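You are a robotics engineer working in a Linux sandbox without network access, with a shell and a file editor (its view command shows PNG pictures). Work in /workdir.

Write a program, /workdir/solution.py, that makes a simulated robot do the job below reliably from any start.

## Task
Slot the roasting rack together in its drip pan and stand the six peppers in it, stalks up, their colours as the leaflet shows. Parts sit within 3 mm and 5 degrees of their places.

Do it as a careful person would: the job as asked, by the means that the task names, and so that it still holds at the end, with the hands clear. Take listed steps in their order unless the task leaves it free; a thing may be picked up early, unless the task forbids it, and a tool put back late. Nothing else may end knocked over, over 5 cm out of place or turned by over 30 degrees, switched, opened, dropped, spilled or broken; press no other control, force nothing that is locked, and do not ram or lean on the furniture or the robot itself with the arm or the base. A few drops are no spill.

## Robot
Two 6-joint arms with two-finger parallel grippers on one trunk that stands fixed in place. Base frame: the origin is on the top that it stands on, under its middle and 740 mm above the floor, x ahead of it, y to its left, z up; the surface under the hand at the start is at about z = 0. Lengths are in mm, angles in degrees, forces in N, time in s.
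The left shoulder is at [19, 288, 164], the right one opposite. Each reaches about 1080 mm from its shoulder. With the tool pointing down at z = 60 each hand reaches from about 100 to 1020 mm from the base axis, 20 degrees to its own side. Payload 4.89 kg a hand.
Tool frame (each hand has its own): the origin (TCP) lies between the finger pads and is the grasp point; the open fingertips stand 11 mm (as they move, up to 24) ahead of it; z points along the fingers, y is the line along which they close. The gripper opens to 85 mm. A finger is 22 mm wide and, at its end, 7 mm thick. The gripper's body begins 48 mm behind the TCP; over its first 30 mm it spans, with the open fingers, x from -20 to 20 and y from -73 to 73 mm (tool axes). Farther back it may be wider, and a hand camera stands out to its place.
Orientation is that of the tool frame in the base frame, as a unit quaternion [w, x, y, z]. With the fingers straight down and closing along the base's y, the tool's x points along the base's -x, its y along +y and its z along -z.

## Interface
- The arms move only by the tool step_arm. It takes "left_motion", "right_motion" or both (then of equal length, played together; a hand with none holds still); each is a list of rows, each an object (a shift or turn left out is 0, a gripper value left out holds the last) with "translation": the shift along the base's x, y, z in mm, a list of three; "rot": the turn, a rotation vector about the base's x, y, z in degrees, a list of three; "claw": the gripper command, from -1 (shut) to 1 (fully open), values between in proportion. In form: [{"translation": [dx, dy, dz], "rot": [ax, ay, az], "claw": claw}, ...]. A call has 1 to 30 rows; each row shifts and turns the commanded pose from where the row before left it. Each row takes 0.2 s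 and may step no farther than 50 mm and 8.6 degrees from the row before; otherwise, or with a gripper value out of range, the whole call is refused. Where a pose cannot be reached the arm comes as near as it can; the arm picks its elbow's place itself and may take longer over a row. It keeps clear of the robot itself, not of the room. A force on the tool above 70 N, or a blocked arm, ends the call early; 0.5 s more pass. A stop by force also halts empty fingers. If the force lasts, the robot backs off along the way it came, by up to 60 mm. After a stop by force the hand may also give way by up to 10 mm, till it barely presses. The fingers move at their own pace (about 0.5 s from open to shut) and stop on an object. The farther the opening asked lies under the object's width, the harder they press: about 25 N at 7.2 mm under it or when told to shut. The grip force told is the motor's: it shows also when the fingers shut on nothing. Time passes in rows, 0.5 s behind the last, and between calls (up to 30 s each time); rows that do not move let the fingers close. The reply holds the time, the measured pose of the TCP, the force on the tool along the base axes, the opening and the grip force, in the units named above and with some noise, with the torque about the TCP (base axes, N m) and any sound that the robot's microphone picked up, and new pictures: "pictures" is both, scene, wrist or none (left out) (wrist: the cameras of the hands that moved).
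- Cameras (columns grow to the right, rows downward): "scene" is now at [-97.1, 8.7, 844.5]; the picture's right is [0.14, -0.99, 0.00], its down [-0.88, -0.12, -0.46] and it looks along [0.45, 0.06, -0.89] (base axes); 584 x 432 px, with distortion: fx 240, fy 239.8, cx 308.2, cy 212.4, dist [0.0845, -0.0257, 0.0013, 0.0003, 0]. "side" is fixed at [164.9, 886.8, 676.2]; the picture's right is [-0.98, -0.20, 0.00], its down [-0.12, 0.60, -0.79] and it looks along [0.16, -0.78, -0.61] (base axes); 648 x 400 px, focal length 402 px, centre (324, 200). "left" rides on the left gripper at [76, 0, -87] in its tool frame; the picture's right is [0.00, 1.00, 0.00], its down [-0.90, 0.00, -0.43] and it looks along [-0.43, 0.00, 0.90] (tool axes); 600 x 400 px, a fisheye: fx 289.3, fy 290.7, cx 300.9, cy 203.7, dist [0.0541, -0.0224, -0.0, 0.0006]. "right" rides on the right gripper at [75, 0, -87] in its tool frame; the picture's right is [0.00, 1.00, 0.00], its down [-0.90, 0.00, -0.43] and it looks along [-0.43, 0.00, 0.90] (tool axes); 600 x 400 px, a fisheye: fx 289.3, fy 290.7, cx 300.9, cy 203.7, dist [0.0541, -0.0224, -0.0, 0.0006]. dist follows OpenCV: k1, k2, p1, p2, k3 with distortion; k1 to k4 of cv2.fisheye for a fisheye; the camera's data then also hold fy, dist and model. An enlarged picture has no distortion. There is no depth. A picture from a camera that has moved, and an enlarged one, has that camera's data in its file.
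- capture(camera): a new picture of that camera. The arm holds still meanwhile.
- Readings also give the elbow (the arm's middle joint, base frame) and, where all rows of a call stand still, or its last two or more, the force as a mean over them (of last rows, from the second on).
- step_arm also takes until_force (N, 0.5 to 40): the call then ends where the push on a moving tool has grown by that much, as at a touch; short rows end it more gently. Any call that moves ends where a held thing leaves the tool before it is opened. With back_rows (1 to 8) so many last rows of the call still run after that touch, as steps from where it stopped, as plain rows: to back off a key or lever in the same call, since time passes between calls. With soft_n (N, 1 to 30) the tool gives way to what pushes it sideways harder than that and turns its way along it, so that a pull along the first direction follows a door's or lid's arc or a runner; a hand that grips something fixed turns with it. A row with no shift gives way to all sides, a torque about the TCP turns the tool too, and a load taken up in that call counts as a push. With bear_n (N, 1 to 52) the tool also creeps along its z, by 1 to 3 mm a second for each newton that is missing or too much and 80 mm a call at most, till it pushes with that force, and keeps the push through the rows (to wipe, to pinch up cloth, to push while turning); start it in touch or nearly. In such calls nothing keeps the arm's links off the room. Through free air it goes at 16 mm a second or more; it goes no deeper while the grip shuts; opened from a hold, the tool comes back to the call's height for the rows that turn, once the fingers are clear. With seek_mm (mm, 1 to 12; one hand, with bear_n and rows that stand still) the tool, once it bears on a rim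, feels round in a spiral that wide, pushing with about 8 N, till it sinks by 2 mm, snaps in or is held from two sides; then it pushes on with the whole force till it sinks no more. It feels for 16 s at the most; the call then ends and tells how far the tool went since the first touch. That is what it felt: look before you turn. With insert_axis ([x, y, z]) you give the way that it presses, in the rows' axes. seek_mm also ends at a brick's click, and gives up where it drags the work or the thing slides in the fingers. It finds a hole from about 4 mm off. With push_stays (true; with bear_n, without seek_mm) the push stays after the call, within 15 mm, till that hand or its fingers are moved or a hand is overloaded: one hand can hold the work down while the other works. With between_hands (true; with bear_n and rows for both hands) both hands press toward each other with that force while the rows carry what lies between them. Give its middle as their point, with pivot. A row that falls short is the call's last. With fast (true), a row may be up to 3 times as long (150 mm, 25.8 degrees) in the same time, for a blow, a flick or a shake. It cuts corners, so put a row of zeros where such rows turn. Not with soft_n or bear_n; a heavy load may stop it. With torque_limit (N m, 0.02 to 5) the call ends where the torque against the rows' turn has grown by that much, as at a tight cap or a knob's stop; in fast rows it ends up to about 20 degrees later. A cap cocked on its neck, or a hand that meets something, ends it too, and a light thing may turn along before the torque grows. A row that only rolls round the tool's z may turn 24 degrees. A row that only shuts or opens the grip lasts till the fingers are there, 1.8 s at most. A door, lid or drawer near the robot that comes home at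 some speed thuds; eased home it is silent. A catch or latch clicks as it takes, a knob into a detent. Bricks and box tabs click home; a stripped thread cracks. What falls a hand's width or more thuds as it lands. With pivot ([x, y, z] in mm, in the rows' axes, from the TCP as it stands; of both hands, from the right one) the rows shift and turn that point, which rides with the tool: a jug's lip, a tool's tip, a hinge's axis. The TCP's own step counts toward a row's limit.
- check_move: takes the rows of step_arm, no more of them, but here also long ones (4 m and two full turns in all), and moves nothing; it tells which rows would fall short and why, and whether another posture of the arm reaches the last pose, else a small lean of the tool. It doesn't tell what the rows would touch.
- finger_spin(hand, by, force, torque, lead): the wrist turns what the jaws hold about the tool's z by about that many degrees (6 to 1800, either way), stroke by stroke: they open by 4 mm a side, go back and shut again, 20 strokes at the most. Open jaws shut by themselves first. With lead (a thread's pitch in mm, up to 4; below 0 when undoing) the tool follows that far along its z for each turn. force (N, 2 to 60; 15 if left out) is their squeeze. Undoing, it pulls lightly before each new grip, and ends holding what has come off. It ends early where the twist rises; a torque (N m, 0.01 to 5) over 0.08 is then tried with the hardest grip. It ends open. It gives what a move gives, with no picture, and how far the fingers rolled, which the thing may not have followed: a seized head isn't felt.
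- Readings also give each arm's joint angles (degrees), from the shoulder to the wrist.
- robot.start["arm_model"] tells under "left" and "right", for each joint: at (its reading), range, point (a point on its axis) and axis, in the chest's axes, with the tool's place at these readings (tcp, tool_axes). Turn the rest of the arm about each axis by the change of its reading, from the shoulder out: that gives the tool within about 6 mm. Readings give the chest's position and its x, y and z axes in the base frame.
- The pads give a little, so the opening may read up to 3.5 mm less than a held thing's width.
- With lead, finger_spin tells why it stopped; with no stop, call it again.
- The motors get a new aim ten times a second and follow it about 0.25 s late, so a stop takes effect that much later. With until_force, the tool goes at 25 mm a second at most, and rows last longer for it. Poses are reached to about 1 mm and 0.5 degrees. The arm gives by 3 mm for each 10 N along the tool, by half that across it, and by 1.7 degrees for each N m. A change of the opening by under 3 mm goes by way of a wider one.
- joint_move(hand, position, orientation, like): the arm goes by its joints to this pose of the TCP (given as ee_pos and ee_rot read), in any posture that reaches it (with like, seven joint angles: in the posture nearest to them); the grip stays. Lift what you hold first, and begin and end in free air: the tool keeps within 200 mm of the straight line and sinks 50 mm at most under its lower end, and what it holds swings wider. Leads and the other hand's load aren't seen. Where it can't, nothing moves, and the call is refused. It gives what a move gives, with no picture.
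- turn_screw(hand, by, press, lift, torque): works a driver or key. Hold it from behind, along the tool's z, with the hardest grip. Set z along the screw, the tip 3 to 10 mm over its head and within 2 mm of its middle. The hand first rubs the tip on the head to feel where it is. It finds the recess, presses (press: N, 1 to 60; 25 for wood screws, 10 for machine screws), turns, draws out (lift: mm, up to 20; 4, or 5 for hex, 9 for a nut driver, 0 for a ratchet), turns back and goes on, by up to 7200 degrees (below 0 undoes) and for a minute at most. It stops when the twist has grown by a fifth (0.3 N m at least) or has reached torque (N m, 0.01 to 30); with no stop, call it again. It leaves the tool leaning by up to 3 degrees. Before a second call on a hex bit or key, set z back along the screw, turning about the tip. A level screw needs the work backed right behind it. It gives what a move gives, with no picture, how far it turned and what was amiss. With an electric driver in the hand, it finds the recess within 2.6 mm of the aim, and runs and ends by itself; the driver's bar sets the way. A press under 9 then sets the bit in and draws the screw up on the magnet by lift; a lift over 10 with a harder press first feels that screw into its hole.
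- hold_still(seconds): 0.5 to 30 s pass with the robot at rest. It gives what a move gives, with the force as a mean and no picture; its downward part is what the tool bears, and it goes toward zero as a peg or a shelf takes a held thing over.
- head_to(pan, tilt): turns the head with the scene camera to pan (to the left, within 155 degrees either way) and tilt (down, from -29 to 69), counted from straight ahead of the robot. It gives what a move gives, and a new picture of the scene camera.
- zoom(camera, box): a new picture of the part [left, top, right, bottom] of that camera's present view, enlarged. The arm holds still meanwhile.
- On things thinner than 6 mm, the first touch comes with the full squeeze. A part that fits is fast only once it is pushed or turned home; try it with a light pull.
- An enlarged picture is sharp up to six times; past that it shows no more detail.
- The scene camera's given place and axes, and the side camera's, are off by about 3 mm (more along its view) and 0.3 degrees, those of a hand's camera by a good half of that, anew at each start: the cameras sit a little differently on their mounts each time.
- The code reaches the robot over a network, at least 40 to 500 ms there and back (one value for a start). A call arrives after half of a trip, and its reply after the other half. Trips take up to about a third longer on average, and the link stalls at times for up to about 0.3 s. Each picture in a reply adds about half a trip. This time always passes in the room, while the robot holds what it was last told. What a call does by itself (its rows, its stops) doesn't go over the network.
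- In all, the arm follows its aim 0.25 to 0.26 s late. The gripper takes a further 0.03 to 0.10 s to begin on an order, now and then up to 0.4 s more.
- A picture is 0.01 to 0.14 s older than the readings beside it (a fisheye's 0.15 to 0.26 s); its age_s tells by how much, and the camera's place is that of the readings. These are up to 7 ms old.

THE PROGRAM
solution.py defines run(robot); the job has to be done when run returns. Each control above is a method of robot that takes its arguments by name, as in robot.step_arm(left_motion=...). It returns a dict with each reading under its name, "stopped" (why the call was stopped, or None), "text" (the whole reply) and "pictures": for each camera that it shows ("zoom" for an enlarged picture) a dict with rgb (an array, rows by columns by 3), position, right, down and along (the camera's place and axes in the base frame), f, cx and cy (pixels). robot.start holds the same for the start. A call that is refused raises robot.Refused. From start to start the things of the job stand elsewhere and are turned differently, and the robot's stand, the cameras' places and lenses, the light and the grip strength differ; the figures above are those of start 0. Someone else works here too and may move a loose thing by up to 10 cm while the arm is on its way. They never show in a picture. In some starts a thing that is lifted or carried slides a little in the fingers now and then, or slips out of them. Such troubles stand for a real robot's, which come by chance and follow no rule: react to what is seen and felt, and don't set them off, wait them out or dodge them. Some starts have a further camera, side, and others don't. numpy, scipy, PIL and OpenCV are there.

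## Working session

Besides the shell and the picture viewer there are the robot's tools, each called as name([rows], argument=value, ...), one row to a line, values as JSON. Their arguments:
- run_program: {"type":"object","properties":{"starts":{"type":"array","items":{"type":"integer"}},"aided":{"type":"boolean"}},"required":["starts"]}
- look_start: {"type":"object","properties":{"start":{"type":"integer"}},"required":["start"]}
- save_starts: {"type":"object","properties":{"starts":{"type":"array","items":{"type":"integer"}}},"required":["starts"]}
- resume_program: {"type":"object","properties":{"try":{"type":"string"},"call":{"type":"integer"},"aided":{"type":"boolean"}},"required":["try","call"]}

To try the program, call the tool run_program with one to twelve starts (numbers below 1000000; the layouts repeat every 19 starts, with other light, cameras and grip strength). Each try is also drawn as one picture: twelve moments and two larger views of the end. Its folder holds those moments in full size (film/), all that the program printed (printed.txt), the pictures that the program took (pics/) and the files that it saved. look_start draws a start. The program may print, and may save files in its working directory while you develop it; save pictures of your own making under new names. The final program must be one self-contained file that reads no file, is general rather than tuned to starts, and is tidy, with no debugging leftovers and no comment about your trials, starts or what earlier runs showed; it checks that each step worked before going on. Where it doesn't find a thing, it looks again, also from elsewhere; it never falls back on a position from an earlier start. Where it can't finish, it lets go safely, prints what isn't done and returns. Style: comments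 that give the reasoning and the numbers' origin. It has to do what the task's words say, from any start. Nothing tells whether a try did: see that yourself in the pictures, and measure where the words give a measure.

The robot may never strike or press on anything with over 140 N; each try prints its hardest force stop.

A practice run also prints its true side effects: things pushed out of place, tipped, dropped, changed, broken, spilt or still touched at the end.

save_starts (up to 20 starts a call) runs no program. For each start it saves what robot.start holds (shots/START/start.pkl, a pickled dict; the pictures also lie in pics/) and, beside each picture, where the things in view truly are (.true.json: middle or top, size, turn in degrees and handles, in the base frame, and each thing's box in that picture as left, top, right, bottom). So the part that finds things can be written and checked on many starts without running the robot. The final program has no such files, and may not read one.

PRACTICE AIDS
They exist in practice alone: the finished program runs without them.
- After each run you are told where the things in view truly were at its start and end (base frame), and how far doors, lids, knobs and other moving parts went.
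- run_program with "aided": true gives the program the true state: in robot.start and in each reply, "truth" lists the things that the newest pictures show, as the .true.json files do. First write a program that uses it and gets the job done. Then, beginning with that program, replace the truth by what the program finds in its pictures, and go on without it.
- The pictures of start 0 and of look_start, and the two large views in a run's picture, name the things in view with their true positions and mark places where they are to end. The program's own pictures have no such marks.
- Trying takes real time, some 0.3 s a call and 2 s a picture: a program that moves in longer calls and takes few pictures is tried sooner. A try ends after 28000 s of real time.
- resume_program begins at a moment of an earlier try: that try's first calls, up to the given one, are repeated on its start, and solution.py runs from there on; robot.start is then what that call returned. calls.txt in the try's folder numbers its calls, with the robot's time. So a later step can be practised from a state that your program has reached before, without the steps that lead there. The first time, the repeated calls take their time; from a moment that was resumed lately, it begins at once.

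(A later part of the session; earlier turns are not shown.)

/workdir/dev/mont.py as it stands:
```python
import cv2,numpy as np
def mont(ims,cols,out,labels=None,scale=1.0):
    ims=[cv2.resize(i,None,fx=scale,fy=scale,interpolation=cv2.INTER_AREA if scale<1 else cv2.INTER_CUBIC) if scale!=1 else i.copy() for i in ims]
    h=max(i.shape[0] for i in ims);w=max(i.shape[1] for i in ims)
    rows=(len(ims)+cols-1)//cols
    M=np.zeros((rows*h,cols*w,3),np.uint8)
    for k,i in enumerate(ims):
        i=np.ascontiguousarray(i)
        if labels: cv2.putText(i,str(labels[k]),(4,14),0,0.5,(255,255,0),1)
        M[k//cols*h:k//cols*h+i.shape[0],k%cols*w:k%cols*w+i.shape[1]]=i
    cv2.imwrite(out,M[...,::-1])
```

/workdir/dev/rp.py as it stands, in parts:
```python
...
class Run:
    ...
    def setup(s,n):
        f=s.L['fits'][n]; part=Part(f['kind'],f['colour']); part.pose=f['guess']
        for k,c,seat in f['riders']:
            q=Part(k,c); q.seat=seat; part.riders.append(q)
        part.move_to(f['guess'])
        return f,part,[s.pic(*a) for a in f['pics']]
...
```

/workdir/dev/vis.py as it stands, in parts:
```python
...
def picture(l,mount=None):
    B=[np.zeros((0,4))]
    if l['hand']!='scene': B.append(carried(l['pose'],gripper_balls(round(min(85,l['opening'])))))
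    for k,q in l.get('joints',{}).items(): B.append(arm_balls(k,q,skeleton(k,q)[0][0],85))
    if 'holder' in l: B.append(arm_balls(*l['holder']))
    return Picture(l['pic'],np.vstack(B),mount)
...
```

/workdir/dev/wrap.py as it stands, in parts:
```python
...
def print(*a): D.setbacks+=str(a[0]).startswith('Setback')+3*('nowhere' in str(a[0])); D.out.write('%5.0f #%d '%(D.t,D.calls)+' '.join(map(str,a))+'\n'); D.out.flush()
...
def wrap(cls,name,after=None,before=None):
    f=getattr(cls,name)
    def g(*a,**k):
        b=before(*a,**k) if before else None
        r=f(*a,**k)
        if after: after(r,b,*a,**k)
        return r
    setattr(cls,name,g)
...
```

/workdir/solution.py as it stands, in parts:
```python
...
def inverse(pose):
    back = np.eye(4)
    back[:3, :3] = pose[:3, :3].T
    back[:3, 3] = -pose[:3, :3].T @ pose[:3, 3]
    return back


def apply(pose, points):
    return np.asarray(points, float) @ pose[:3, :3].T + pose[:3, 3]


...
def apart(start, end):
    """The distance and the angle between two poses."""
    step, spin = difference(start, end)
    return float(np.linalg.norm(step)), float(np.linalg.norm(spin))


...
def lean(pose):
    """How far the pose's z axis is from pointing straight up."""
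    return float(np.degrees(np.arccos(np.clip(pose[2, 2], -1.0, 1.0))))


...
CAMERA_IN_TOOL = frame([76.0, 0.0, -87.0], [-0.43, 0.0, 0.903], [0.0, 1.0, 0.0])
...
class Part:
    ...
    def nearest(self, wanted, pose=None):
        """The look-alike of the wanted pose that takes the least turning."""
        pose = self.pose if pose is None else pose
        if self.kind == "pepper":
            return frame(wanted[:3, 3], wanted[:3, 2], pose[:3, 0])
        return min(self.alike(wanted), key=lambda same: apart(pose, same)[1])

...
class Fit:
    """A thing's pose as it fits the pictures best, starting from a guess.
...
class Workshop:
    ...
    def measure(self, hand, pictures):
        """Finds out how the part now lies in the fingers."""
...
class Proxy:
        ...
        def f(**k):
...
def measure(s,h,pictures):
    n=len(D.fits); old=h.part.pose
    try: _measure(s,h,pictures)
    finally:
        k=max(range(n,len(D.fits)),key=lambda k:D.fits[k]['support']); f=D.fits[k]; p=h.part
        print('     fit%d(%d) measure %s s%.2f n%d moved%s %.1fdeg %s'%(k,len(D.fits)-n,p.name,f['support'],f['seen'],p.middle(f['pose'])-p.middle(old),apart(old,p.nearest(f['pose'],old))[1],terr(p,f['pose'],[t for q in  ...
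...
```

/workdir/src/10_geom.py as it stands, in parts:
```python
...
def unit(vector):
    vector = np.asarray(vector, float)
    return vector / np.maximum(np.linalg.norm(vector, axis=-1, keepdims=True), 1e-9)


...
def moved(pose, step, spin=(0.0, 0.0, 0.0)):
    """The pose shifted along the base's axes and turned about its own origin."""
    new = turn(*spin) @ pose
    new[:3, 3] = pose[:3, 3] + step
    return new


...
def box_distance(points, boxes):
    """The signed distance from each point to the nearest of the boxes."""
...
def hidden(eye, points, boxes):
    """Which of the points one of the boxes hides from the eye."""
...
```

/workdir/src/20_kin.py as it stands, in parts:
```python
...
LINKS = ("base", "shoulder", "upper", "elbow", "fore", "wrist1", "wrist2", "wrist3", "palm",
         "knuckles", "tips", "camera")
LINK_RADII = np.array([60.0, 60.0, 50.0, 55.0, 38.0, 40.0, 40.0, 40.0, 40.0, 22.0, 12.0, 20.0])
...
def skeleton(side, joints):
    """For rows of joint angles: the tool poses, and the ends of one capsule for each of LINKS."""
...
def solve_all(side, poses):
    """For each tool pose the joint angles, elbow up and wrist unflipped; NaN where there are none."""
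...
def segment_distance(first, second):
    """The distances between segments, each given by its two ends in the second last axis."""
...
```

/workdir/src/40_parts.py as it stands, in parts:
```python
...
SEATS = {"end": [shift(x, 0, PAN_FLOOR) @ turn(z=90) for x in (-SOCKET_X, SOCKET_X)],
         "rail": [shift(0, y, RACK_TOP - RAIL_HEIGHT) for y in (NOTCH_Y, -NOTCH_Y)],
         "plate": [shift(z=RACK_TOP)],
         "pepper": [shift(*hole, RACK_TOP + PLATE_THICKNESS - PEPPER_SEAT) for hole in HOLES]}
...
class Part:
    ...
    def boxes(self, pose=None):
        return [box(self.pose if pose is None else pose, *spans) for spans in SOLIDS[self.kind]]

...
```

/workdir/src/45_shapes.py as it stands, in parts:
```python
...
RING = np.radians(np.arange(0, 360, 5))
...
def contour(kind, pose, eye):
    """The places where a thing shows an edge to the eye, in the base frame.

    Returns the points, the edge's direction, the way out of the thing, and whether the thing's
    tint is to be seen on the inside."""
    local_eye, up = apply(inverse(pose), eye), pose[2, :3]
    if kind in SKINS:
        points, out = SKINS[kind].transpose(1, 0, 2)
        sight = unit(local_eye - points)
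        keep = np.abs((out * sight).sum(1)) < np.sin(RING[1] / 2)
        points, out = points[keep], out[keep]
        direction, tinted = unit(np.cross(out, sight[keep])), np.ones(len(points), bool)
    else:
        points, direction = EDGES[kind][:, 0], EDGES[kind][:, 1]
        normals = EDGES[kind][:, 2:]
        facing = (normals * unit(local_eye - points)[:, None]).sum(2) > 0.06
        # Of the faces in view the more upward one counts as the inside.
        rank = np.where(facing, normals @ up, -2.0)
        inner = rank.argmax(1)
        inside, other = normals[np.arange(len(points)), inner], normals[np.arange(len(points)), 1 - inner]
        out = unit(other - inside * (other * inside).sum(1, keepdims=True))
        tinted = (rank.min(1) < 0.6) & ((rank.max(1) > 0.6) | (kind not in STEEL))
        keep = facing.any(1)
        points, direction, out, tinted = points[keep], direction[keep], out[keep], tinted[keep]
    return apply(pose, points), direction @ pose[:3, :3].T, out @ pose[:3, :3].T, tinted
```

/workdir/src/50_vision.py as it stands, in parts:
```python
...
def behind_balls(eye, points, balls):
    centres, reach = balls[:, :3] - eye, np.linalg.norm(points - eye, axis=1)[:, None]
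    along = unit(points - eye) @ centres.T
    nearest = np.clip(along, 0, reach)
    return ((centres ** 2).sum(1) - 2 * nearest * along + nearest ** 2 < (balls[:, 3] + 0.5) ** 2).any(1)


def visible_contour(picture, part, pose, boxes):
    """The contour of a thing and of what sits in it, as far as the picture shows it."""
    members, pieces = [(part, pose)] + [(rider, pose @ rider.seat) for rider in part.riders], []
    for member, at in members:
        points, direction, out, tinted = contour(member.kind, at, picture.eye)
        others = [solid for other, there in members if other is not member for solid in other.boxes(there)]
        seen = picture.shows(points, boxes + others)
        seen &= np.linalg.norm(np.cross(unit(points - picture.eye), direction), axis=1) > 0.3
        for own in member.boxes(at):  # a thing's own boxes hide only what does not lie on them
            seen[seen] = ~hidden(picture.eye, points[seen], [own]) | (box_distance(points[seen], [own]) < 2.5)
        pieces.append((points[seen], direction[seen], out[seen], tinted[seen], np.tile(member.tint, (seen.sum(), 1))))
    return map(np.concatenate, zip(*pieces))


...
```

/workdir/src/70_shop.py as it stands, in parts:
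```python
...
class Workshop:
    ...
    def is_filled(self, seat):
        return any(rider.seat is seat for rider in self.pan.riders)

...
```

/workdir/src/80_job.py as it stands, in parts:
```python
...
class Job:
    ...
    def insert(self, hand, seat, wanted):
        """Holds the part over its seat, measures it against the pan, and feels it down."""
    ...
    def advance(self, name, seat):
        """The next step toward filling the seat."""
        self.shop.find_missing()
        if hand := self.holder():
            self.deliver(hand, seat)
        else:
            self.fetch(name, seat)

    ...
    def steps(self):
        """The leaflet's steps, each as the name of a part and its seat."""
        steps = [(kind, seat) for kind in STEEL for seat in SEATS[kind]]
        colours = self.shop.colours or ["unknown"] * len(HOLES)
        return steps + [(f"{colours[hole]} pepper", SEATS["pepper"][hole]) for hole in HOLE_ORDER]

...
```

View /tmp/o.png

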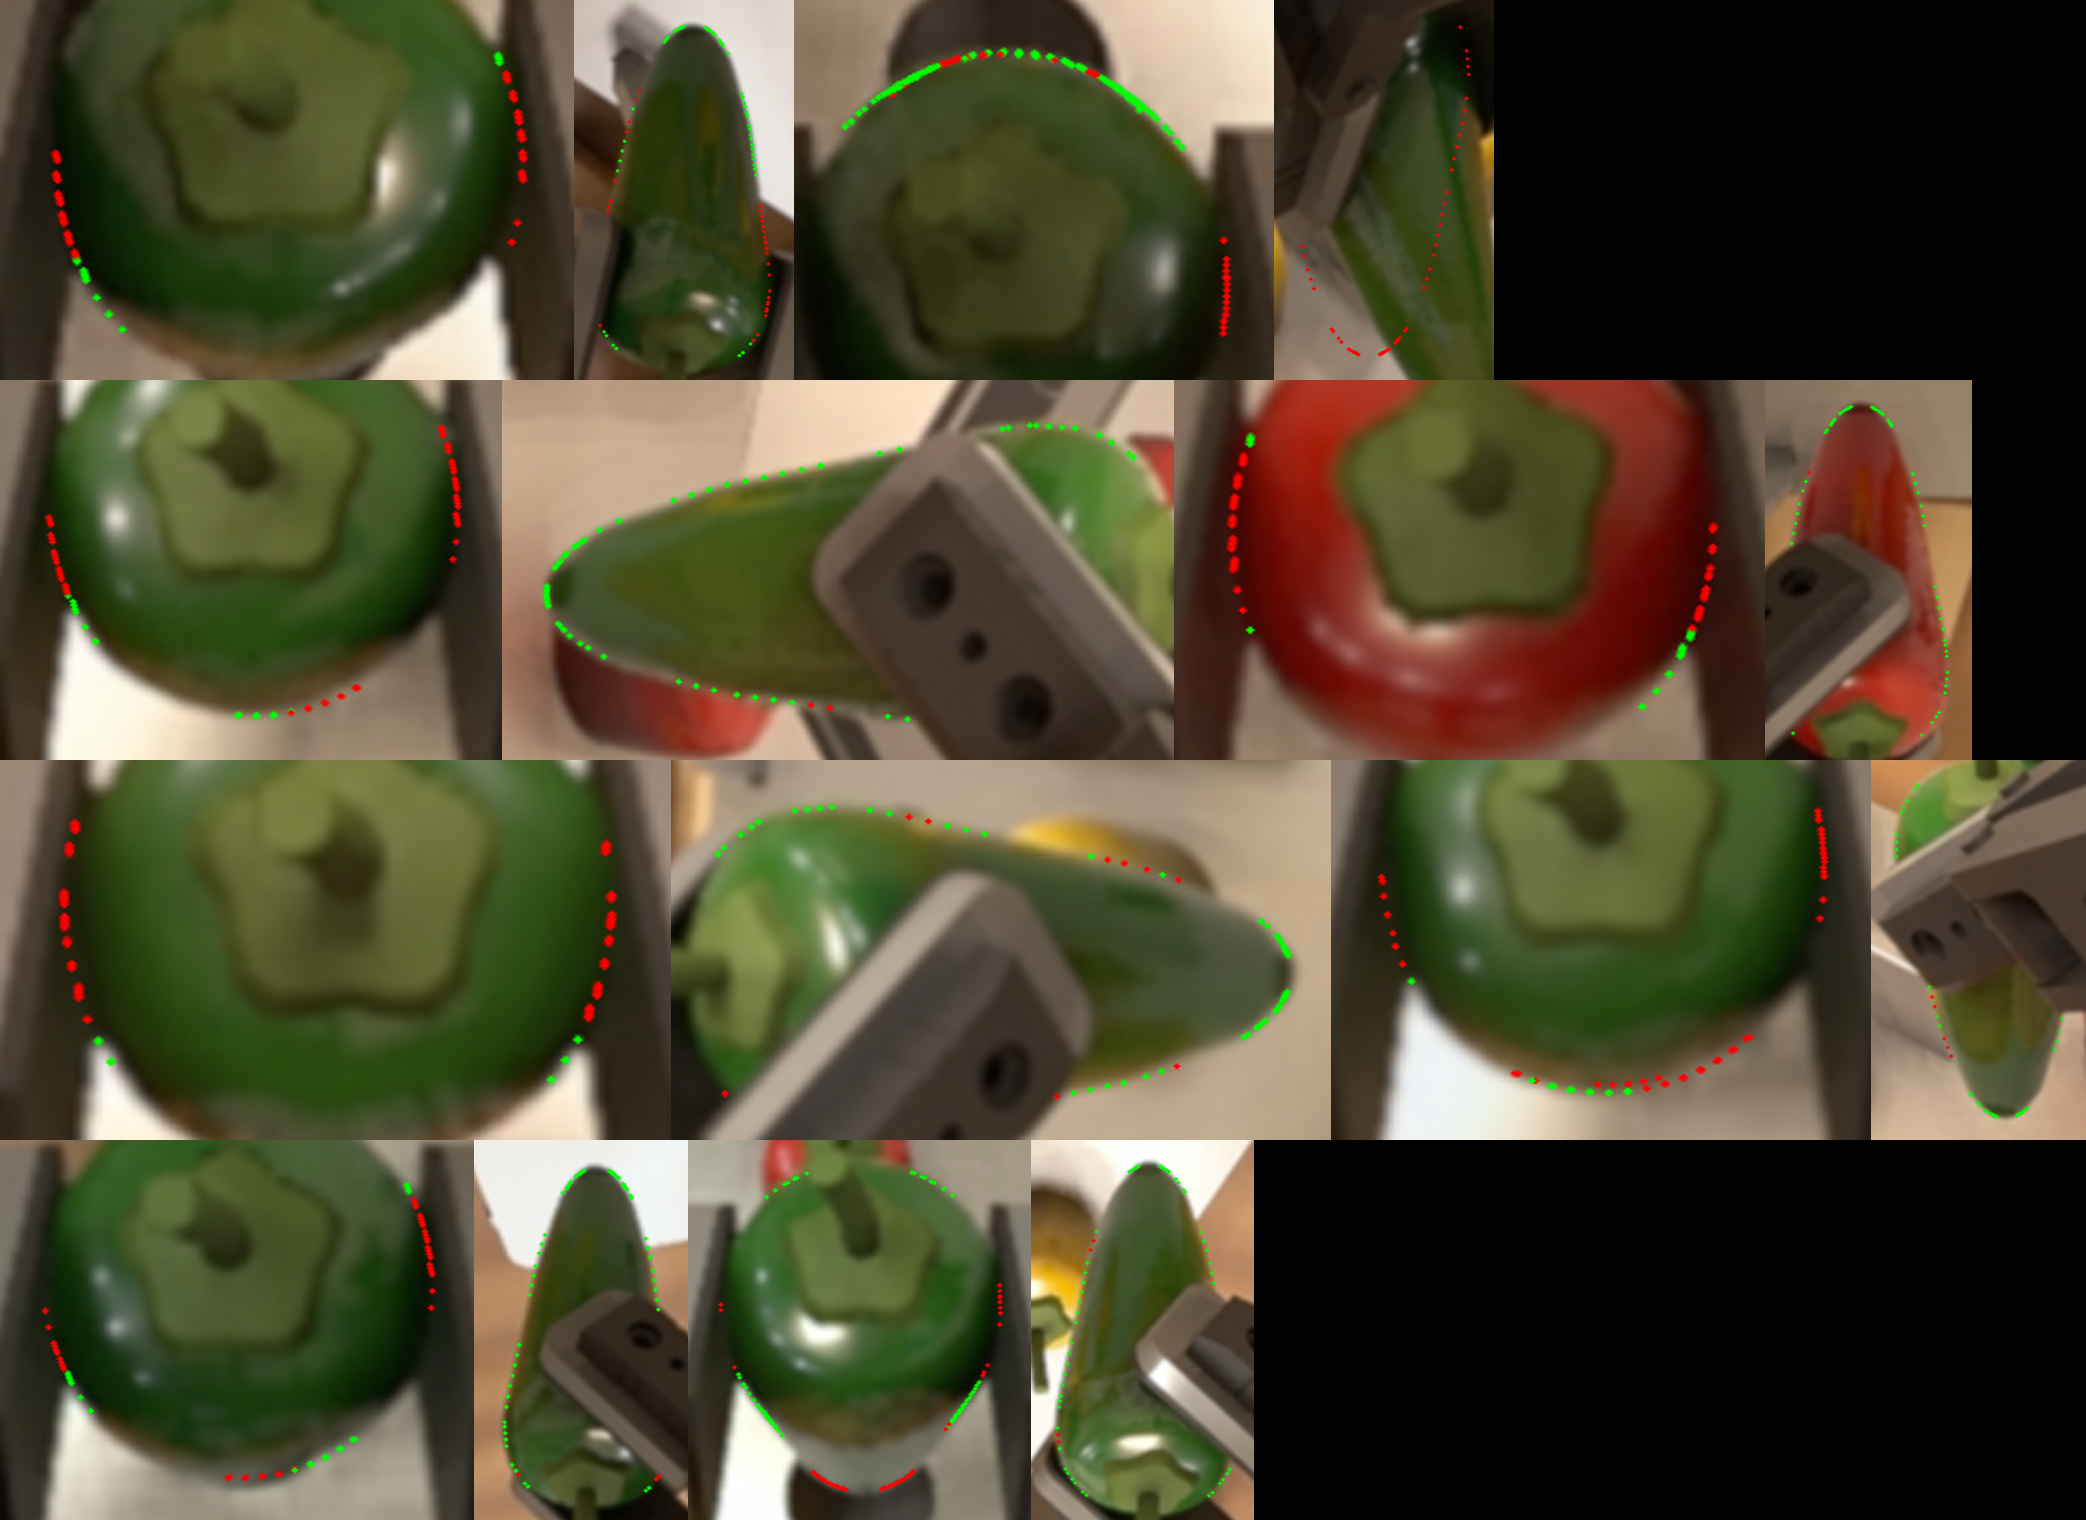

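```bash
cd /workdir && cat > dev/fake.py <<'E'
# a perfect robot without cameras, started from a logged state
exec(open('/workdir/dev/rp.py').read().split("if __name__")[0])
class Stop(Exception): pass
class Fake:
    class Refused(Exception): pass
    def __init__(s,aims,widths=(85,85)):
        s.p=dict(zip(('left','right'),aims)); s.w=dict(zip(('left','right'),widths)); s.trace=[]; s.start=s.read(); s.start['pictures']={}
    def read(s):
        r=dict(stopped=None,text='')
        for k,p in s.p.items():
            x,y,z,w=Rotation.from_matrix(p[:3,:3]).as_quat(); r[k+'_ee_rot']=[w,x,y,z]; r[k+'_ee_pos']=p[:3,3].tolist(); r[k+'_width']=s.w[k]
            r[k+'_joint angles']=np.insert(solve_all(k,[p])[0],2,0)
        return r
    def step_arm(s,**k):
        side='left' if 'left_motion' in k else 'right'
        for row in k[side+'_motion']:
            s.p[side]=moved(s.p[side],row['translation'],row['rot']); s.trace.append((side,dict(s.p)))
        return s.read()
    def check_move(s,**k): return s.read()
    def capture(s,**k): raise Stop
    zoom=capture
def job_at(R,call):
    st=[s for s in R.L['states'] if s['call']<=call][-1]
    P=st['parts']; w=[85 if h[1] is None else 31.5 if P[h[1]][1] else 4 for h in st['hands']]
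    F=Fake([h[3] for h in st['hands']],w); job=Job(F); s=job.shop
    s.pieces=[Part(k,c) for k,c,*_ in P[4:]]; A=[s.leaflet,s.pan]+s.boards+s.pieces
    for p,(k,c,pose,last,seat) in zip(A,P):
        p.pose,p.last_seen=pose,last
        if seat is not None: p.seat=SEATS[k][seat]; s.pan.riders.append(p)
    s.colours,s.homes=st['colours'],st['homes']
    for h,(m,i,g,aim) in zip(s.hands,st['hands']): h.mount,h.part,h.grip,h.aim=m,None if i is None else A[i],g,aim
    return job,F
def pairs(P,n=3):
    a,b=[skeleton(k,solve_all(k,[P[k]]))[1][0] for k in('left','right')]
    d=segment_distance(a[:,None],b[None])-LINK_RADII[:,None]-LINK_RADII
    return ' '.join('%s-%s %.0f'%(LINKS[i],LINKS[j],d[i,j]) for i,j in zip(*np.unravel_index(np.argsort(d.ravel())[:n],d.shape)))
E
cat > /tmp/a.py <<'E'
exec(open('/workdir/dev/fake.py').read())
for r,c,at in [('018_start3',348,[414.7, 171.2, 447.4]),('018_start3',371,[427.2, 155.6, 431.8]),('018_start4',317,[402.2, 172.9, 451.9]),('018_start3',354,[418.1, 162.4, 298.5])]:
    job,F=job_at(Run(r),c); name,seat=next((n,s) for n,s in job.steps() if not job.shop.is_filled(s))
    try: job.advance(name,seat)
    except Stop: pass
    T=[P for s,P in F.trace if s=='left']; k=int(np.argmin([np.linalg.norm(P['left'][:3,3]-at) for P in T]))
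    print(r,c,'right q',solve_all('right',[T[k]['right']])[0])
    for P in T[max(k-3,0):k+4] if c!=354 else T[-22:-3:2]: print('  ',P['left'][:3,3].round(),solve_all('left',[P['left']])[0].round(),pairs(P))
E
python3 /tmp/a.py; grep -h -i "tilt\|FINAL" runs/01[34]*/printed.txt runs/01[34]*/log.txt 2>/dev/null | grep -i pepper | head -20 | cut -c1-200
```

```text
018_start3 348 right q [ 67.08  52.82  40.8   62.53 124.34 -43.09]
   [362. 163. 532.] [ 13. -16.  78.  68.  79. 107.] tips-fore 79 tips-wrist1 108 knuckles-fore 131
   [384. 166. 500.] [ 13. -14.  80.  70.  80. 112.] tips-fore 58 tips-wrist1 83 knuckles-fore 106
   [404. 170. 468.] [ 13. -11.  82.  72.  82. 118.] tips-fore 42 tips-wrist1 62 knuckles-fore 84
   [421. 175. 434.] [ 12.  -9.  85.  73.  83. 123.] tips-fore 36 tips-wrist1 48 knuckles-fore 67
   [427. 176. 407.] [ 13.  -6.  85.  73.  85. 130.] tips-fore 37 tips-wrist1 45 knuckles-fore 57
   [427. 174. 386.] [ 15.  -3.  85.  71.  87. 136.] tips-fore 40 tips-wrist1 48 knuckles-fore 53
   [426. 171. 366.] [ 17.   0.  84.  69.  90. 142.] tips-fore 47 knuckles-fore 53 tips-wrist1 54
018_start3 371 right q [ 66.83  51.37  43.36  65.5  123.63 -41.48]
   [417. 200. 480.] [  9. -11.  80.  69.  84.  86.] tips-wrist1 38 tips-fore 45 knuckles-wrist1 87
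   [422. 178. 470.] [12. -9. 80. 71. 83. 95.] tips-wrist1 44 tips-fore 45 knuckles-wrist1 86
   [426. 158. 457.] [ 14.  -7.  80.  72.  82. 105.] tips-fore 46 tips-wrist1 54 knuckles-fore 81
   [427. 158. 438.] [ 15.  -5.  81.  71.  84. 111.] tips-fore 40 tips-wrist1 49 knuckles-fore 71
   [428. 158. 418.] [ 16.  -3.  81.  70.  86. 118.] tips-fore 37 tips-wrist1 47 knuckles-fore 63
   [429. 159. 398.] [ 17.  -1.  81.  68.  88. 125.] tips-fore 38 tips-wrist1 48 knuckles-fore 57
   [428. 159. 378.] [ 18.   2.  81.  67.  90. 133.] tips-fore 42 tips-wrist1 52 knuckles-fore 53
018_start4 317 right q [ 67.77  53.03  40.33  61.87 123.99 -42.39]
   [411. 250. 492.] [  3. -14.  80.  67.  86.  66.] tips-wrist1 47 tips-fore 55 knuckles-wrist1 100
   [421. 230. 481.] [  6. -12.  81.  69.  85.  75.] tips-wrist1 38 tips-fore 49 knuckles-wrist1 88
   [430. 209. 469.] [  8. -10.  81.  71.  84.  84.] tips-wrist1 37 tips-fore 50 knuckles-wrist1 81
   [437. 187. 457.] [10. -8. 82. 73. 83. 93.] tips-wrist1 45 tips-fore 54 knuckles-wrist1 79
   [442. 165. 444.] [ 12.  -7.  82.  75.  82. 103.] tips-fore 61 tips-wrist1 61 knuckles-wrist1 84
   [445. 143. 430.] [ 15.  -5.  83.  77.  81. 112.] tips-fore 68 tips-wrist1 79 knuckles-fore 84
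   [442. 145. 411.] [ 16.  -3.  83.  75.  83. 118.] tips-fore 64 knuckles-fore 77 tips-wrist1 77
018_start3 354 right q [ 67.08  52.82  40.8   62.53 124.34 -43.09]
   [357. 217. 546.] [  6. -20.  78.  64.  81.  71.] tips-fore 91 tips-wrist1 93 tips-wrist2 130
   [345. 180. 556.] [ 11. -19.  76.  66.  79.  91.] tips-fore 99 tips-wrist1 120 tips-wrist2 152
   [362. 163. 532.] [ 13. -16.  78.  68.  79. 107.] tips-fore 79 tips-wrist1 108 knuckles-fore 131
   [404. 170. 468.] [ 13. -11.  82.  72.  82. 118.] tips-fore 42 tips-wrist1 62 knuckles-fore 84
   [427. 176. 407.] [ 13.  -6.  85.  73.  85. 130.] tips-fore 37 tips-wrist1 45 knuckles-fore 57
   [426. 171. 366.] [ 17.   0.  84.  69.  90. 142.] tips-fore 47 knuckles-fore 53 tips-wrist1 54
   [423. 167. 329.] [ 20.   6.  83.  65.  95. 154.] knuckles-fore 62 palm-wrist1 64 tips-fore 68
   [420. 165. 306.] [ 22.  10.  83.  62.  98. 162.] palm-wrist1 74 knuckles-fore 74 knuckles-wrist1 79
   [419. 163. 296.] [ 23.  12.  82.  61.  99. 166.] upper-wrist2 75 palm-wrist1 79 knuckles-fore 81
   [419. 163. 296.] [ 23.  12.  82.  61.  99. 166.] upper-wrist2 75 palm-wrist1 79 knuckles-fore 81
```

```bash
cd /workdir && grep -h -o "| [a-z ]*.\{0,100\}" runs/00[4-9]*/printed.txt runs/01[01]*/printed.txt | cut -c1-60 | sort | uniq -c | sort -rn | head -5; grep -l check_move runs/*/solution.py | head -3; grep -h -A3 "check_move" runs/005_start2/solution.py | head -12
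cat > dev/ev.py <<'E'
# re-runs logged in-hand measurements and seat checks against the truth
exec(open('/workdir/dev/rp.py').read().split("if __name__")[0])
import types,multiprocessing as mp
NAMES={'pan':'drip pan','end':'rack end','rail':'rack rail','plate':'holed plate'}
CEN=dict(end=(0,0,41),rail=(0,0,16),plate=(0,0,14),pepper=(0,0,47.5),pan=(0,0,12.5))
def terr(part,pose,truth):
    c=apply(pose,CEN[part.kind]); T=[t for t in truth if t['name']==NAMES.get(part.kind,part.name)]
    if not T: return np.zeros(3),lean(pose),-1
    t=min(T,key=lambda t:np.linalg.norm(t['centre']-c)); return c-t['centre'],lean(pose),t['tilt']
def one(a):
    r,n=a; R=Run(r); f,part,pics=R.setup(n); truth=[t for p in pics for t in p.truth]
    if f['by'].startswith('measure'):
        hand=types.SimpleNamespace(part=part,pose=pics[0].stated@inverse(CAMERA_IN_TOOL)); hand.grip=inverse(f['guess'])@hand.pose
        S=types.SimpleNamespace(boxes=lambda *a:f['boxes']); L=[]; F0=Fit.__init__
        def F1(s,*a): F0(s,*a); L.append(s)
        Fit.__init__=F1
        try: Workshop.measure(S,hand,pics); F=[x for x in L if x.pose is part.pose][0]; ok=1
        except Setback: F=max(L,key=lambda x:x.support); ok=0
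        Fit.__init__=F0; k=len(L); alt=max([x.support for x in L if apart(x.pose,part.nearest(F.pose,x.pose))[1]>8],default=0)
    else: F=Fit(part,f['guess'],f['free'],pics,f['boxes']); ok=F.good; k=1; alt=0
    e,l,t=terr(part,F.pose,truth)
    return r,n,f['by'].split('<')[0],part.name,ok,k,f['support'],F.support,F.seen,alt,e,l,t
def jobs(pat,by,kinds):
    J=[]
    for d in sorted(glob.glob('/workdir/runs/'+pat)):
        r=os.path.basename(d); L=Run(r).L['fits']
        J+=[(r,n) for n,f in enumerate(L) if f['kind'] in kinds and by in f['by'] and not(by=='measure<' and L[n-1]['by']==f['by'] and L[n-1]['call']==f['call']) and f['pics']]
    return J
if __name__=='__main__':
    res=mp.Pool(2).map(one,jobs(sys.argv[1],sys.argv[2],sys.argv[3].split(',')))
    for r,n,by,name,ok,k,s0,s,seen,alt,e,l,t in res:
        if len(sys.argv)>4 or not ok or s<.55 or np.linalg.norm(e)>2.8 or abs(l-t)>2.2: print(r,n,name,'ok' if ok else 'FAIL',k,'s%.2f->%.2f n%d alt%.2f'%(s0,s,seen,alt),e.round(1),'lean %.1f/%d'%(l,t))
    for name in sorted({x[3] for x in res}):
        X=[x for x in res if x[3]==name]; S=[x[7] for x in X]; E=np.array([x[10] for x in X])
        print(name,len(X),'support min %.2f med %.2f'%(min(S),np.median(S)),'err mean',E.mean(0),'sd',E.std(0),'lean rms %.2f'%np.sqrt(np.mean([(x[11]-x[12])**2 for x in X])))
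E
time python3 dev/ev.py '018*' 'measure<' pepper
```

```text
     15 | left hand would fall short: row 2, 3 (row 2: the arm would
      5 | left hand would fall short: row 3 (row 3: the arm would me
      2 | every row is in reach
      1 | right hand would fall short: row 2, 3, 4 (row 2: the arm w
runs/004_start2/solution.py
runs/005_start2/solution.py
runs/006_start2/solution.py
    try: t=b.r.check_move(**{h+'_motion':rows})['text']
    except b.r.Refused as e: t='REFUSED '+str(e)
    return t
def code(t):
018_start3 203 green pepper ok 15 s0.42->0.46 n193 alt0.42 [ 3.8 -4.5  4. ] lean 25.5/2
018_start3 220 green pepper ok 15 s0.37->0.49 n130 alt0.35 [ 0.9  0.1 -1.6] lean 23.8/25
018_start4 151 green pepper ok 15 s0.46->0.48 n190 alt0.46 [ 3.4 -3.1  7.6] lean 25.6/2
018_start4 191 red pepper ok 15 s0.48->0.53 n115 alt0.48 [-0.1 -0.7 -1.8] lean 1.4/2
018_start4 221 green pepper ok 15 s0.51->0.51 n126 alt0.44 [ 0.1  0.1 -1.1] lean 2.1/1
018_start5 199 green pepper ok 15 s0.44->0.51 n195 alt0.44 [-5.9  0.1  4.9] lean 24.7/1
018_start5 216 green pepper FAIL 15 s0.34->0.38 n143 alt0.36 [-10.4  -1.5  -2.8] lean 8.6/24
018_start5 257 red pepper ok 2 s0.50->0.57 n179 alt0.00 [0.1 2.6 0.5] lean 5.3/2
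018_start5 274 green pepper ok 15 s0.44->0.50 n196 alt0.47 [-3.5  8.4  0.5] lean 24.0/3
018_start5 291 green pepper ok 15 s0.35->0.45 n176 alt0.41 [-1.6  2.4  2.3] lean 31.3/27
018_start5 308 green pepper ok 15 s0.46->0.46 n179 alt0.34 [-1.5  2.3  2.1] lean 31.0/27
018_start6 165 green pepper ok 15 s0.48->0.49 n120 alt0.47 [-0.3  1.  -0.6] lean 2.8/2
018_start6 202 green pepper ok 15 s0.52->0.52 n170 alt0.29 [-0.7  1.5 -1.1] lean 0.6/1
green pepper 12 support min 0.38 med 0.49 err mean [-1.34  0.57  1.19] sd [3.74 3.07 2.94] lean rms 14.11
red pepper 9 support min 0.53 med 0.67 err mean [-0.    0.89 -0.74] sd [0.42 1.09 0.65] lean rms 1.23
yellow pepper 8 support min 0.57 med 0.62 err mean [ 0.36  0.45 -0.71] sd [0.48 0.54 0.55] lean rms 0.35
real	1m9.692s
user	1m55.387s
sys	0m1.433s
```

```bash
cd /workdir && cat > dev/sub.py <<'E'
def sub(p,a,b):
    s=open(p).read(); assert s.count(a)==1,(p,a,s.count(a)); open(p,'w').write(s.replace(a,b))
G,K,H,T,SH,V,SE,P,S,J,W=['/workdir/src/%s.py'%n for n in '10_geom 20_kin 30_hand 40_parts 45_shapes 50_vision 55_search 60_plan 70_shop 80_job'.split()]+['/workdir/dev/wrap.py']
E
python3 - <<'E'
exec(open('dev/sub.py').read())
sub(SH,'''        keep = np.abs((out * sight).sum(1)) < np.sin(RING[1] / 2)
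''','''        aslant = np.abs((out * sight).sum(1))
        keep = np.argsort(aslant)[:np.count_nonzero(aslant < np.sin(RING[1] / 2))]
        # Seen along its axis, many samples of a pepper fall together: one in 2 mm is kept.
        keep = keep[np.unique(np.round(sight[keep] * np.linalg.norm(local_eye) / 2), True, axis=0)[1]]
''')
sub(V,'''        for own in member.boxes(at):  # a thing's own boxes hide only what does not lie on them
            seen[seen] = ~hidden(picture.eye, points[seen], [own]) | (box_distance(points[seen], [own]) < 2.5)
''','''        if member.colour:  # a pepper hides none of its outline, but that is lost against dark fingers
            seen &= ~behind_balls(picture.eye, points + 25 * unit(points - picture.eye), picture.robot_balls)
        for own in member.boxes(at) * (not member.colour):  # these hide only what does not lie on them
            seen[seen] = ~hidden(picture.eye, points[seen], [own]) | (box_distance(points[seen], [own]) < 2.5)
''')
E
time python3 dev/ev.py '018*' 'measure<' pepper;  python3 dev/ev.py '018*' 'sits<' pepper
```

```text
018_start3 203 green pepper ok 15 s0.42->0.53 n59 alt0.41 [-1.3  0.7 -1.7] lean 1.6/2
018_start4 151 green pepper ok 15 s0.46->0.54 n64 alt0.41 [-0.2  0.3 -1.7] lean 2.1/2
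018_start5 216 green pepper FAIL 15 s0.34->0.40 n63 alt0.32 [-0.8 -0.6 -0. ] lean 24.0/24
018_start5 250 green pepper ok 15 s0.57->0.54 n104 alt0.17 [-0.6  0.1  0.2] lean 3.1/3
018_start5 257 red pepper ok 7 s0.50->0.58 n86 alt0.52 [-1.3 -0.4 -0.2] lean 6.6/2
018_start5 291 green pepper ok 15 s0.35->0.52 n58 alt0.33 [-1.3  2.3  2. ] lean 30.6/27
018_start5 308 green pepper ok 15 s0.46->0.54 n61 alt0.39 [-0.5  1.9  0.4] lean 28.7/27
green pepper 12 support min 0.40 med 0.55 err mean [-0.46  0.71 -0.3 ] sd [0.58 0.79 1.17] lean rms 1.31
red pepper 9 support min 0.58 med 0.73 err mean [ 0.07  0.23 -0.55] sd [0.59 0.77 0.55] lean rms 1.60
yellow pepper 8 support min 0.59 med 0.66 err mean [ 0.31  0.37 -0.36] sd [0.52 0.43 0.86] lean rms 0.57
018_start5 261 red pepper ok 1 s0.83->0.78 n64 alt0.00 [-0.1  1.5 -1.1] lean 1.4/4
green pepper 12 support min 0.58 med 0.63 err mean [ 0.22  0.72 -0.62] sd [0.52 0.4  0.4 ] lean rms 1.11
red pepper 12 support min 0.66 med 0.75 err mean [ 0.38  0.49 -0.7 ] sd [0.54 0.59 0.36] lean rms 1.32
yellow pepper 14 support min 0.56 med 0.71 err mean [-0.04  0.48 -0.66] sd [0.38 0.57 0.36] lean rms 0.77
real	0m33.226s
user	0m56.160s
sys	0m1.086s
```

```bash
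cd /workdir && for t in "-0.85, 0.75, -0.25" "-0.95, 0.7, -0.25"; do sed -i -E "s/\"green\": \([^)]*\)/\"green\": ($t)/" src/45_shapes.py; echo $t; for by in 'measure<' 'sits<' '<take'; do python3 dev/ev.py '018*' $by pepper | grep green; done; done
```

```text
-0.85, 0.75, -0.25
018_start5 216 green pepper ok 15 s0.34->0.47 n57 alt0.43 [-0.9 -0.8 -0.1] lean 24.1/24
018_start5 274 green pepper ok 1 s0.44->0.65 n60 alt0.00 [-2.3 -0.3  5.6] lean 5.9/3
018_start5 291 green pepper ok 5 s0.35->0.56 n65 alt0.42 [-1.2  2.1  1.2] lean 30.0/27
018_start5 308 green pepper ok 1 s0.46->0.55 n70 alt0.00 [-1.5  2.2  2. ] lean 30.6/27
green pepper 12 support min 0.47 med 0.65 err mean [-0.68  0.71  0.31] sd [0.83 0.87 2.01] lean rms 1.73
green pepper 12 support min 0.66 med 0.72 err mean [ 0.2   0.73 -0.61] sd [0.52 0.39 0.38] lean rms 1.09
018_start3 200 green pepper ok 1 s0.63->0.63 n104 alt0.00 [ 3.5 -0.5 -1.1] lean 83.9/84
018_start4 148 green pepper ok 1 s0.64->0.61 n99 alt0.00 [ 3.7 -0.7 -1.6] lean 84.0/84
018_start4 218 green pepper ok 1 s0.63->0.54 n98 alt0.00 [-2.7  0.4 -2. ] lean 82.9/83
018_start5 196 green pepper ok 1 s0.67->0.63 n90 alt0.00 [ 2.8  1.3 -1.4] lean 84.2/84
018_start5 271 green pepper ok 1 s0.57->0.49 n120 alt0.00 [-0.9  2.7 -2.3] lean 83.3/83
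018_start6 162 green pepper ok 1 s0.57->0.57 n92 alt0.00 [-1.3  2.6 -2.7] lean 82.1/83
018_start6 199 green pepper ok 1 s0.64->0.65 n152 alt0.00 [ 2.8 -0.2 -2.5] lean 82.5/84
green pepper 8 support min 0.49 med 0.62 err mean [ 1.11  0.69 -1.97] sd [2.29 1.27 0.52] lean rms 0.64
-0.95, 0.7, -0.25
018_start5 216 green pepper ok 15 s0.34->0.48 n65 alt0.46 [-0.9 -0.5 -0.1] lean 24.1/24
018_start5 274 green pepper ok 1 s0.44->0.65 n63 alt0.00 [-2.2 -0.3  5.3] lean 5.8/3
018_start5 308 green pepper ok 1 s0.46->0.59 n63 alt0.00 [-1.4  2.2  1.8] lean 30.5/27
green pepper 12 support min 0.48 med 0.66 err mean [-0.51  0.62  0.25] sd [0.78 0.85 1.94] lean rms 1.60
green pepper 12 support min 0.65 med 0.75 err mean [ 0.21  0.74 -0.62] sd [0.52 0.41 0.38] lean rms 1.03
018_start3 200 green pepper ok 1 s0.63->0.62 n100 alt0.00 [ 3.8 -0.5 -1.1] lean 84.0/84
018_start4 148 green pepper ok 1 s0.64->0.63 n102 alt0.00 [ 3.9 -0.7 -1.8] lean 84.0/84
018_start4 218 green pepper ok 1 s0.63->0.60 n96 alt0.00 [-3.1  0.4 -2.1] lean 82.7/83
018_start5 196 green pepper ok 1 s0.67->0.64 n90 alt0.00 [ 2.8  1.2 -1.4] lean 84.1/84
018_start5 271 green pepper ok 1 s0.57->0.49 n118 alt0.00 [-1.7  2.8 -2.6] lean 83.2/83
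018_start6 162 green pepper ok 1 s0.57->0.65 n94 alt0.00 [-1.1  2.7 -2.6] lean 82.4/83
018_start6 199 green pepper ok 1 s0.64->0.68 n142 alt0.00 [ 2.8 -0.2 -2.5] lean 82.4/84
green pepper 8 support min 0.49 med 0.64 err mean [ 1.03  0.72 -2.02] sd [2.52 1.31 0.5 ] lean rms 0.63
```

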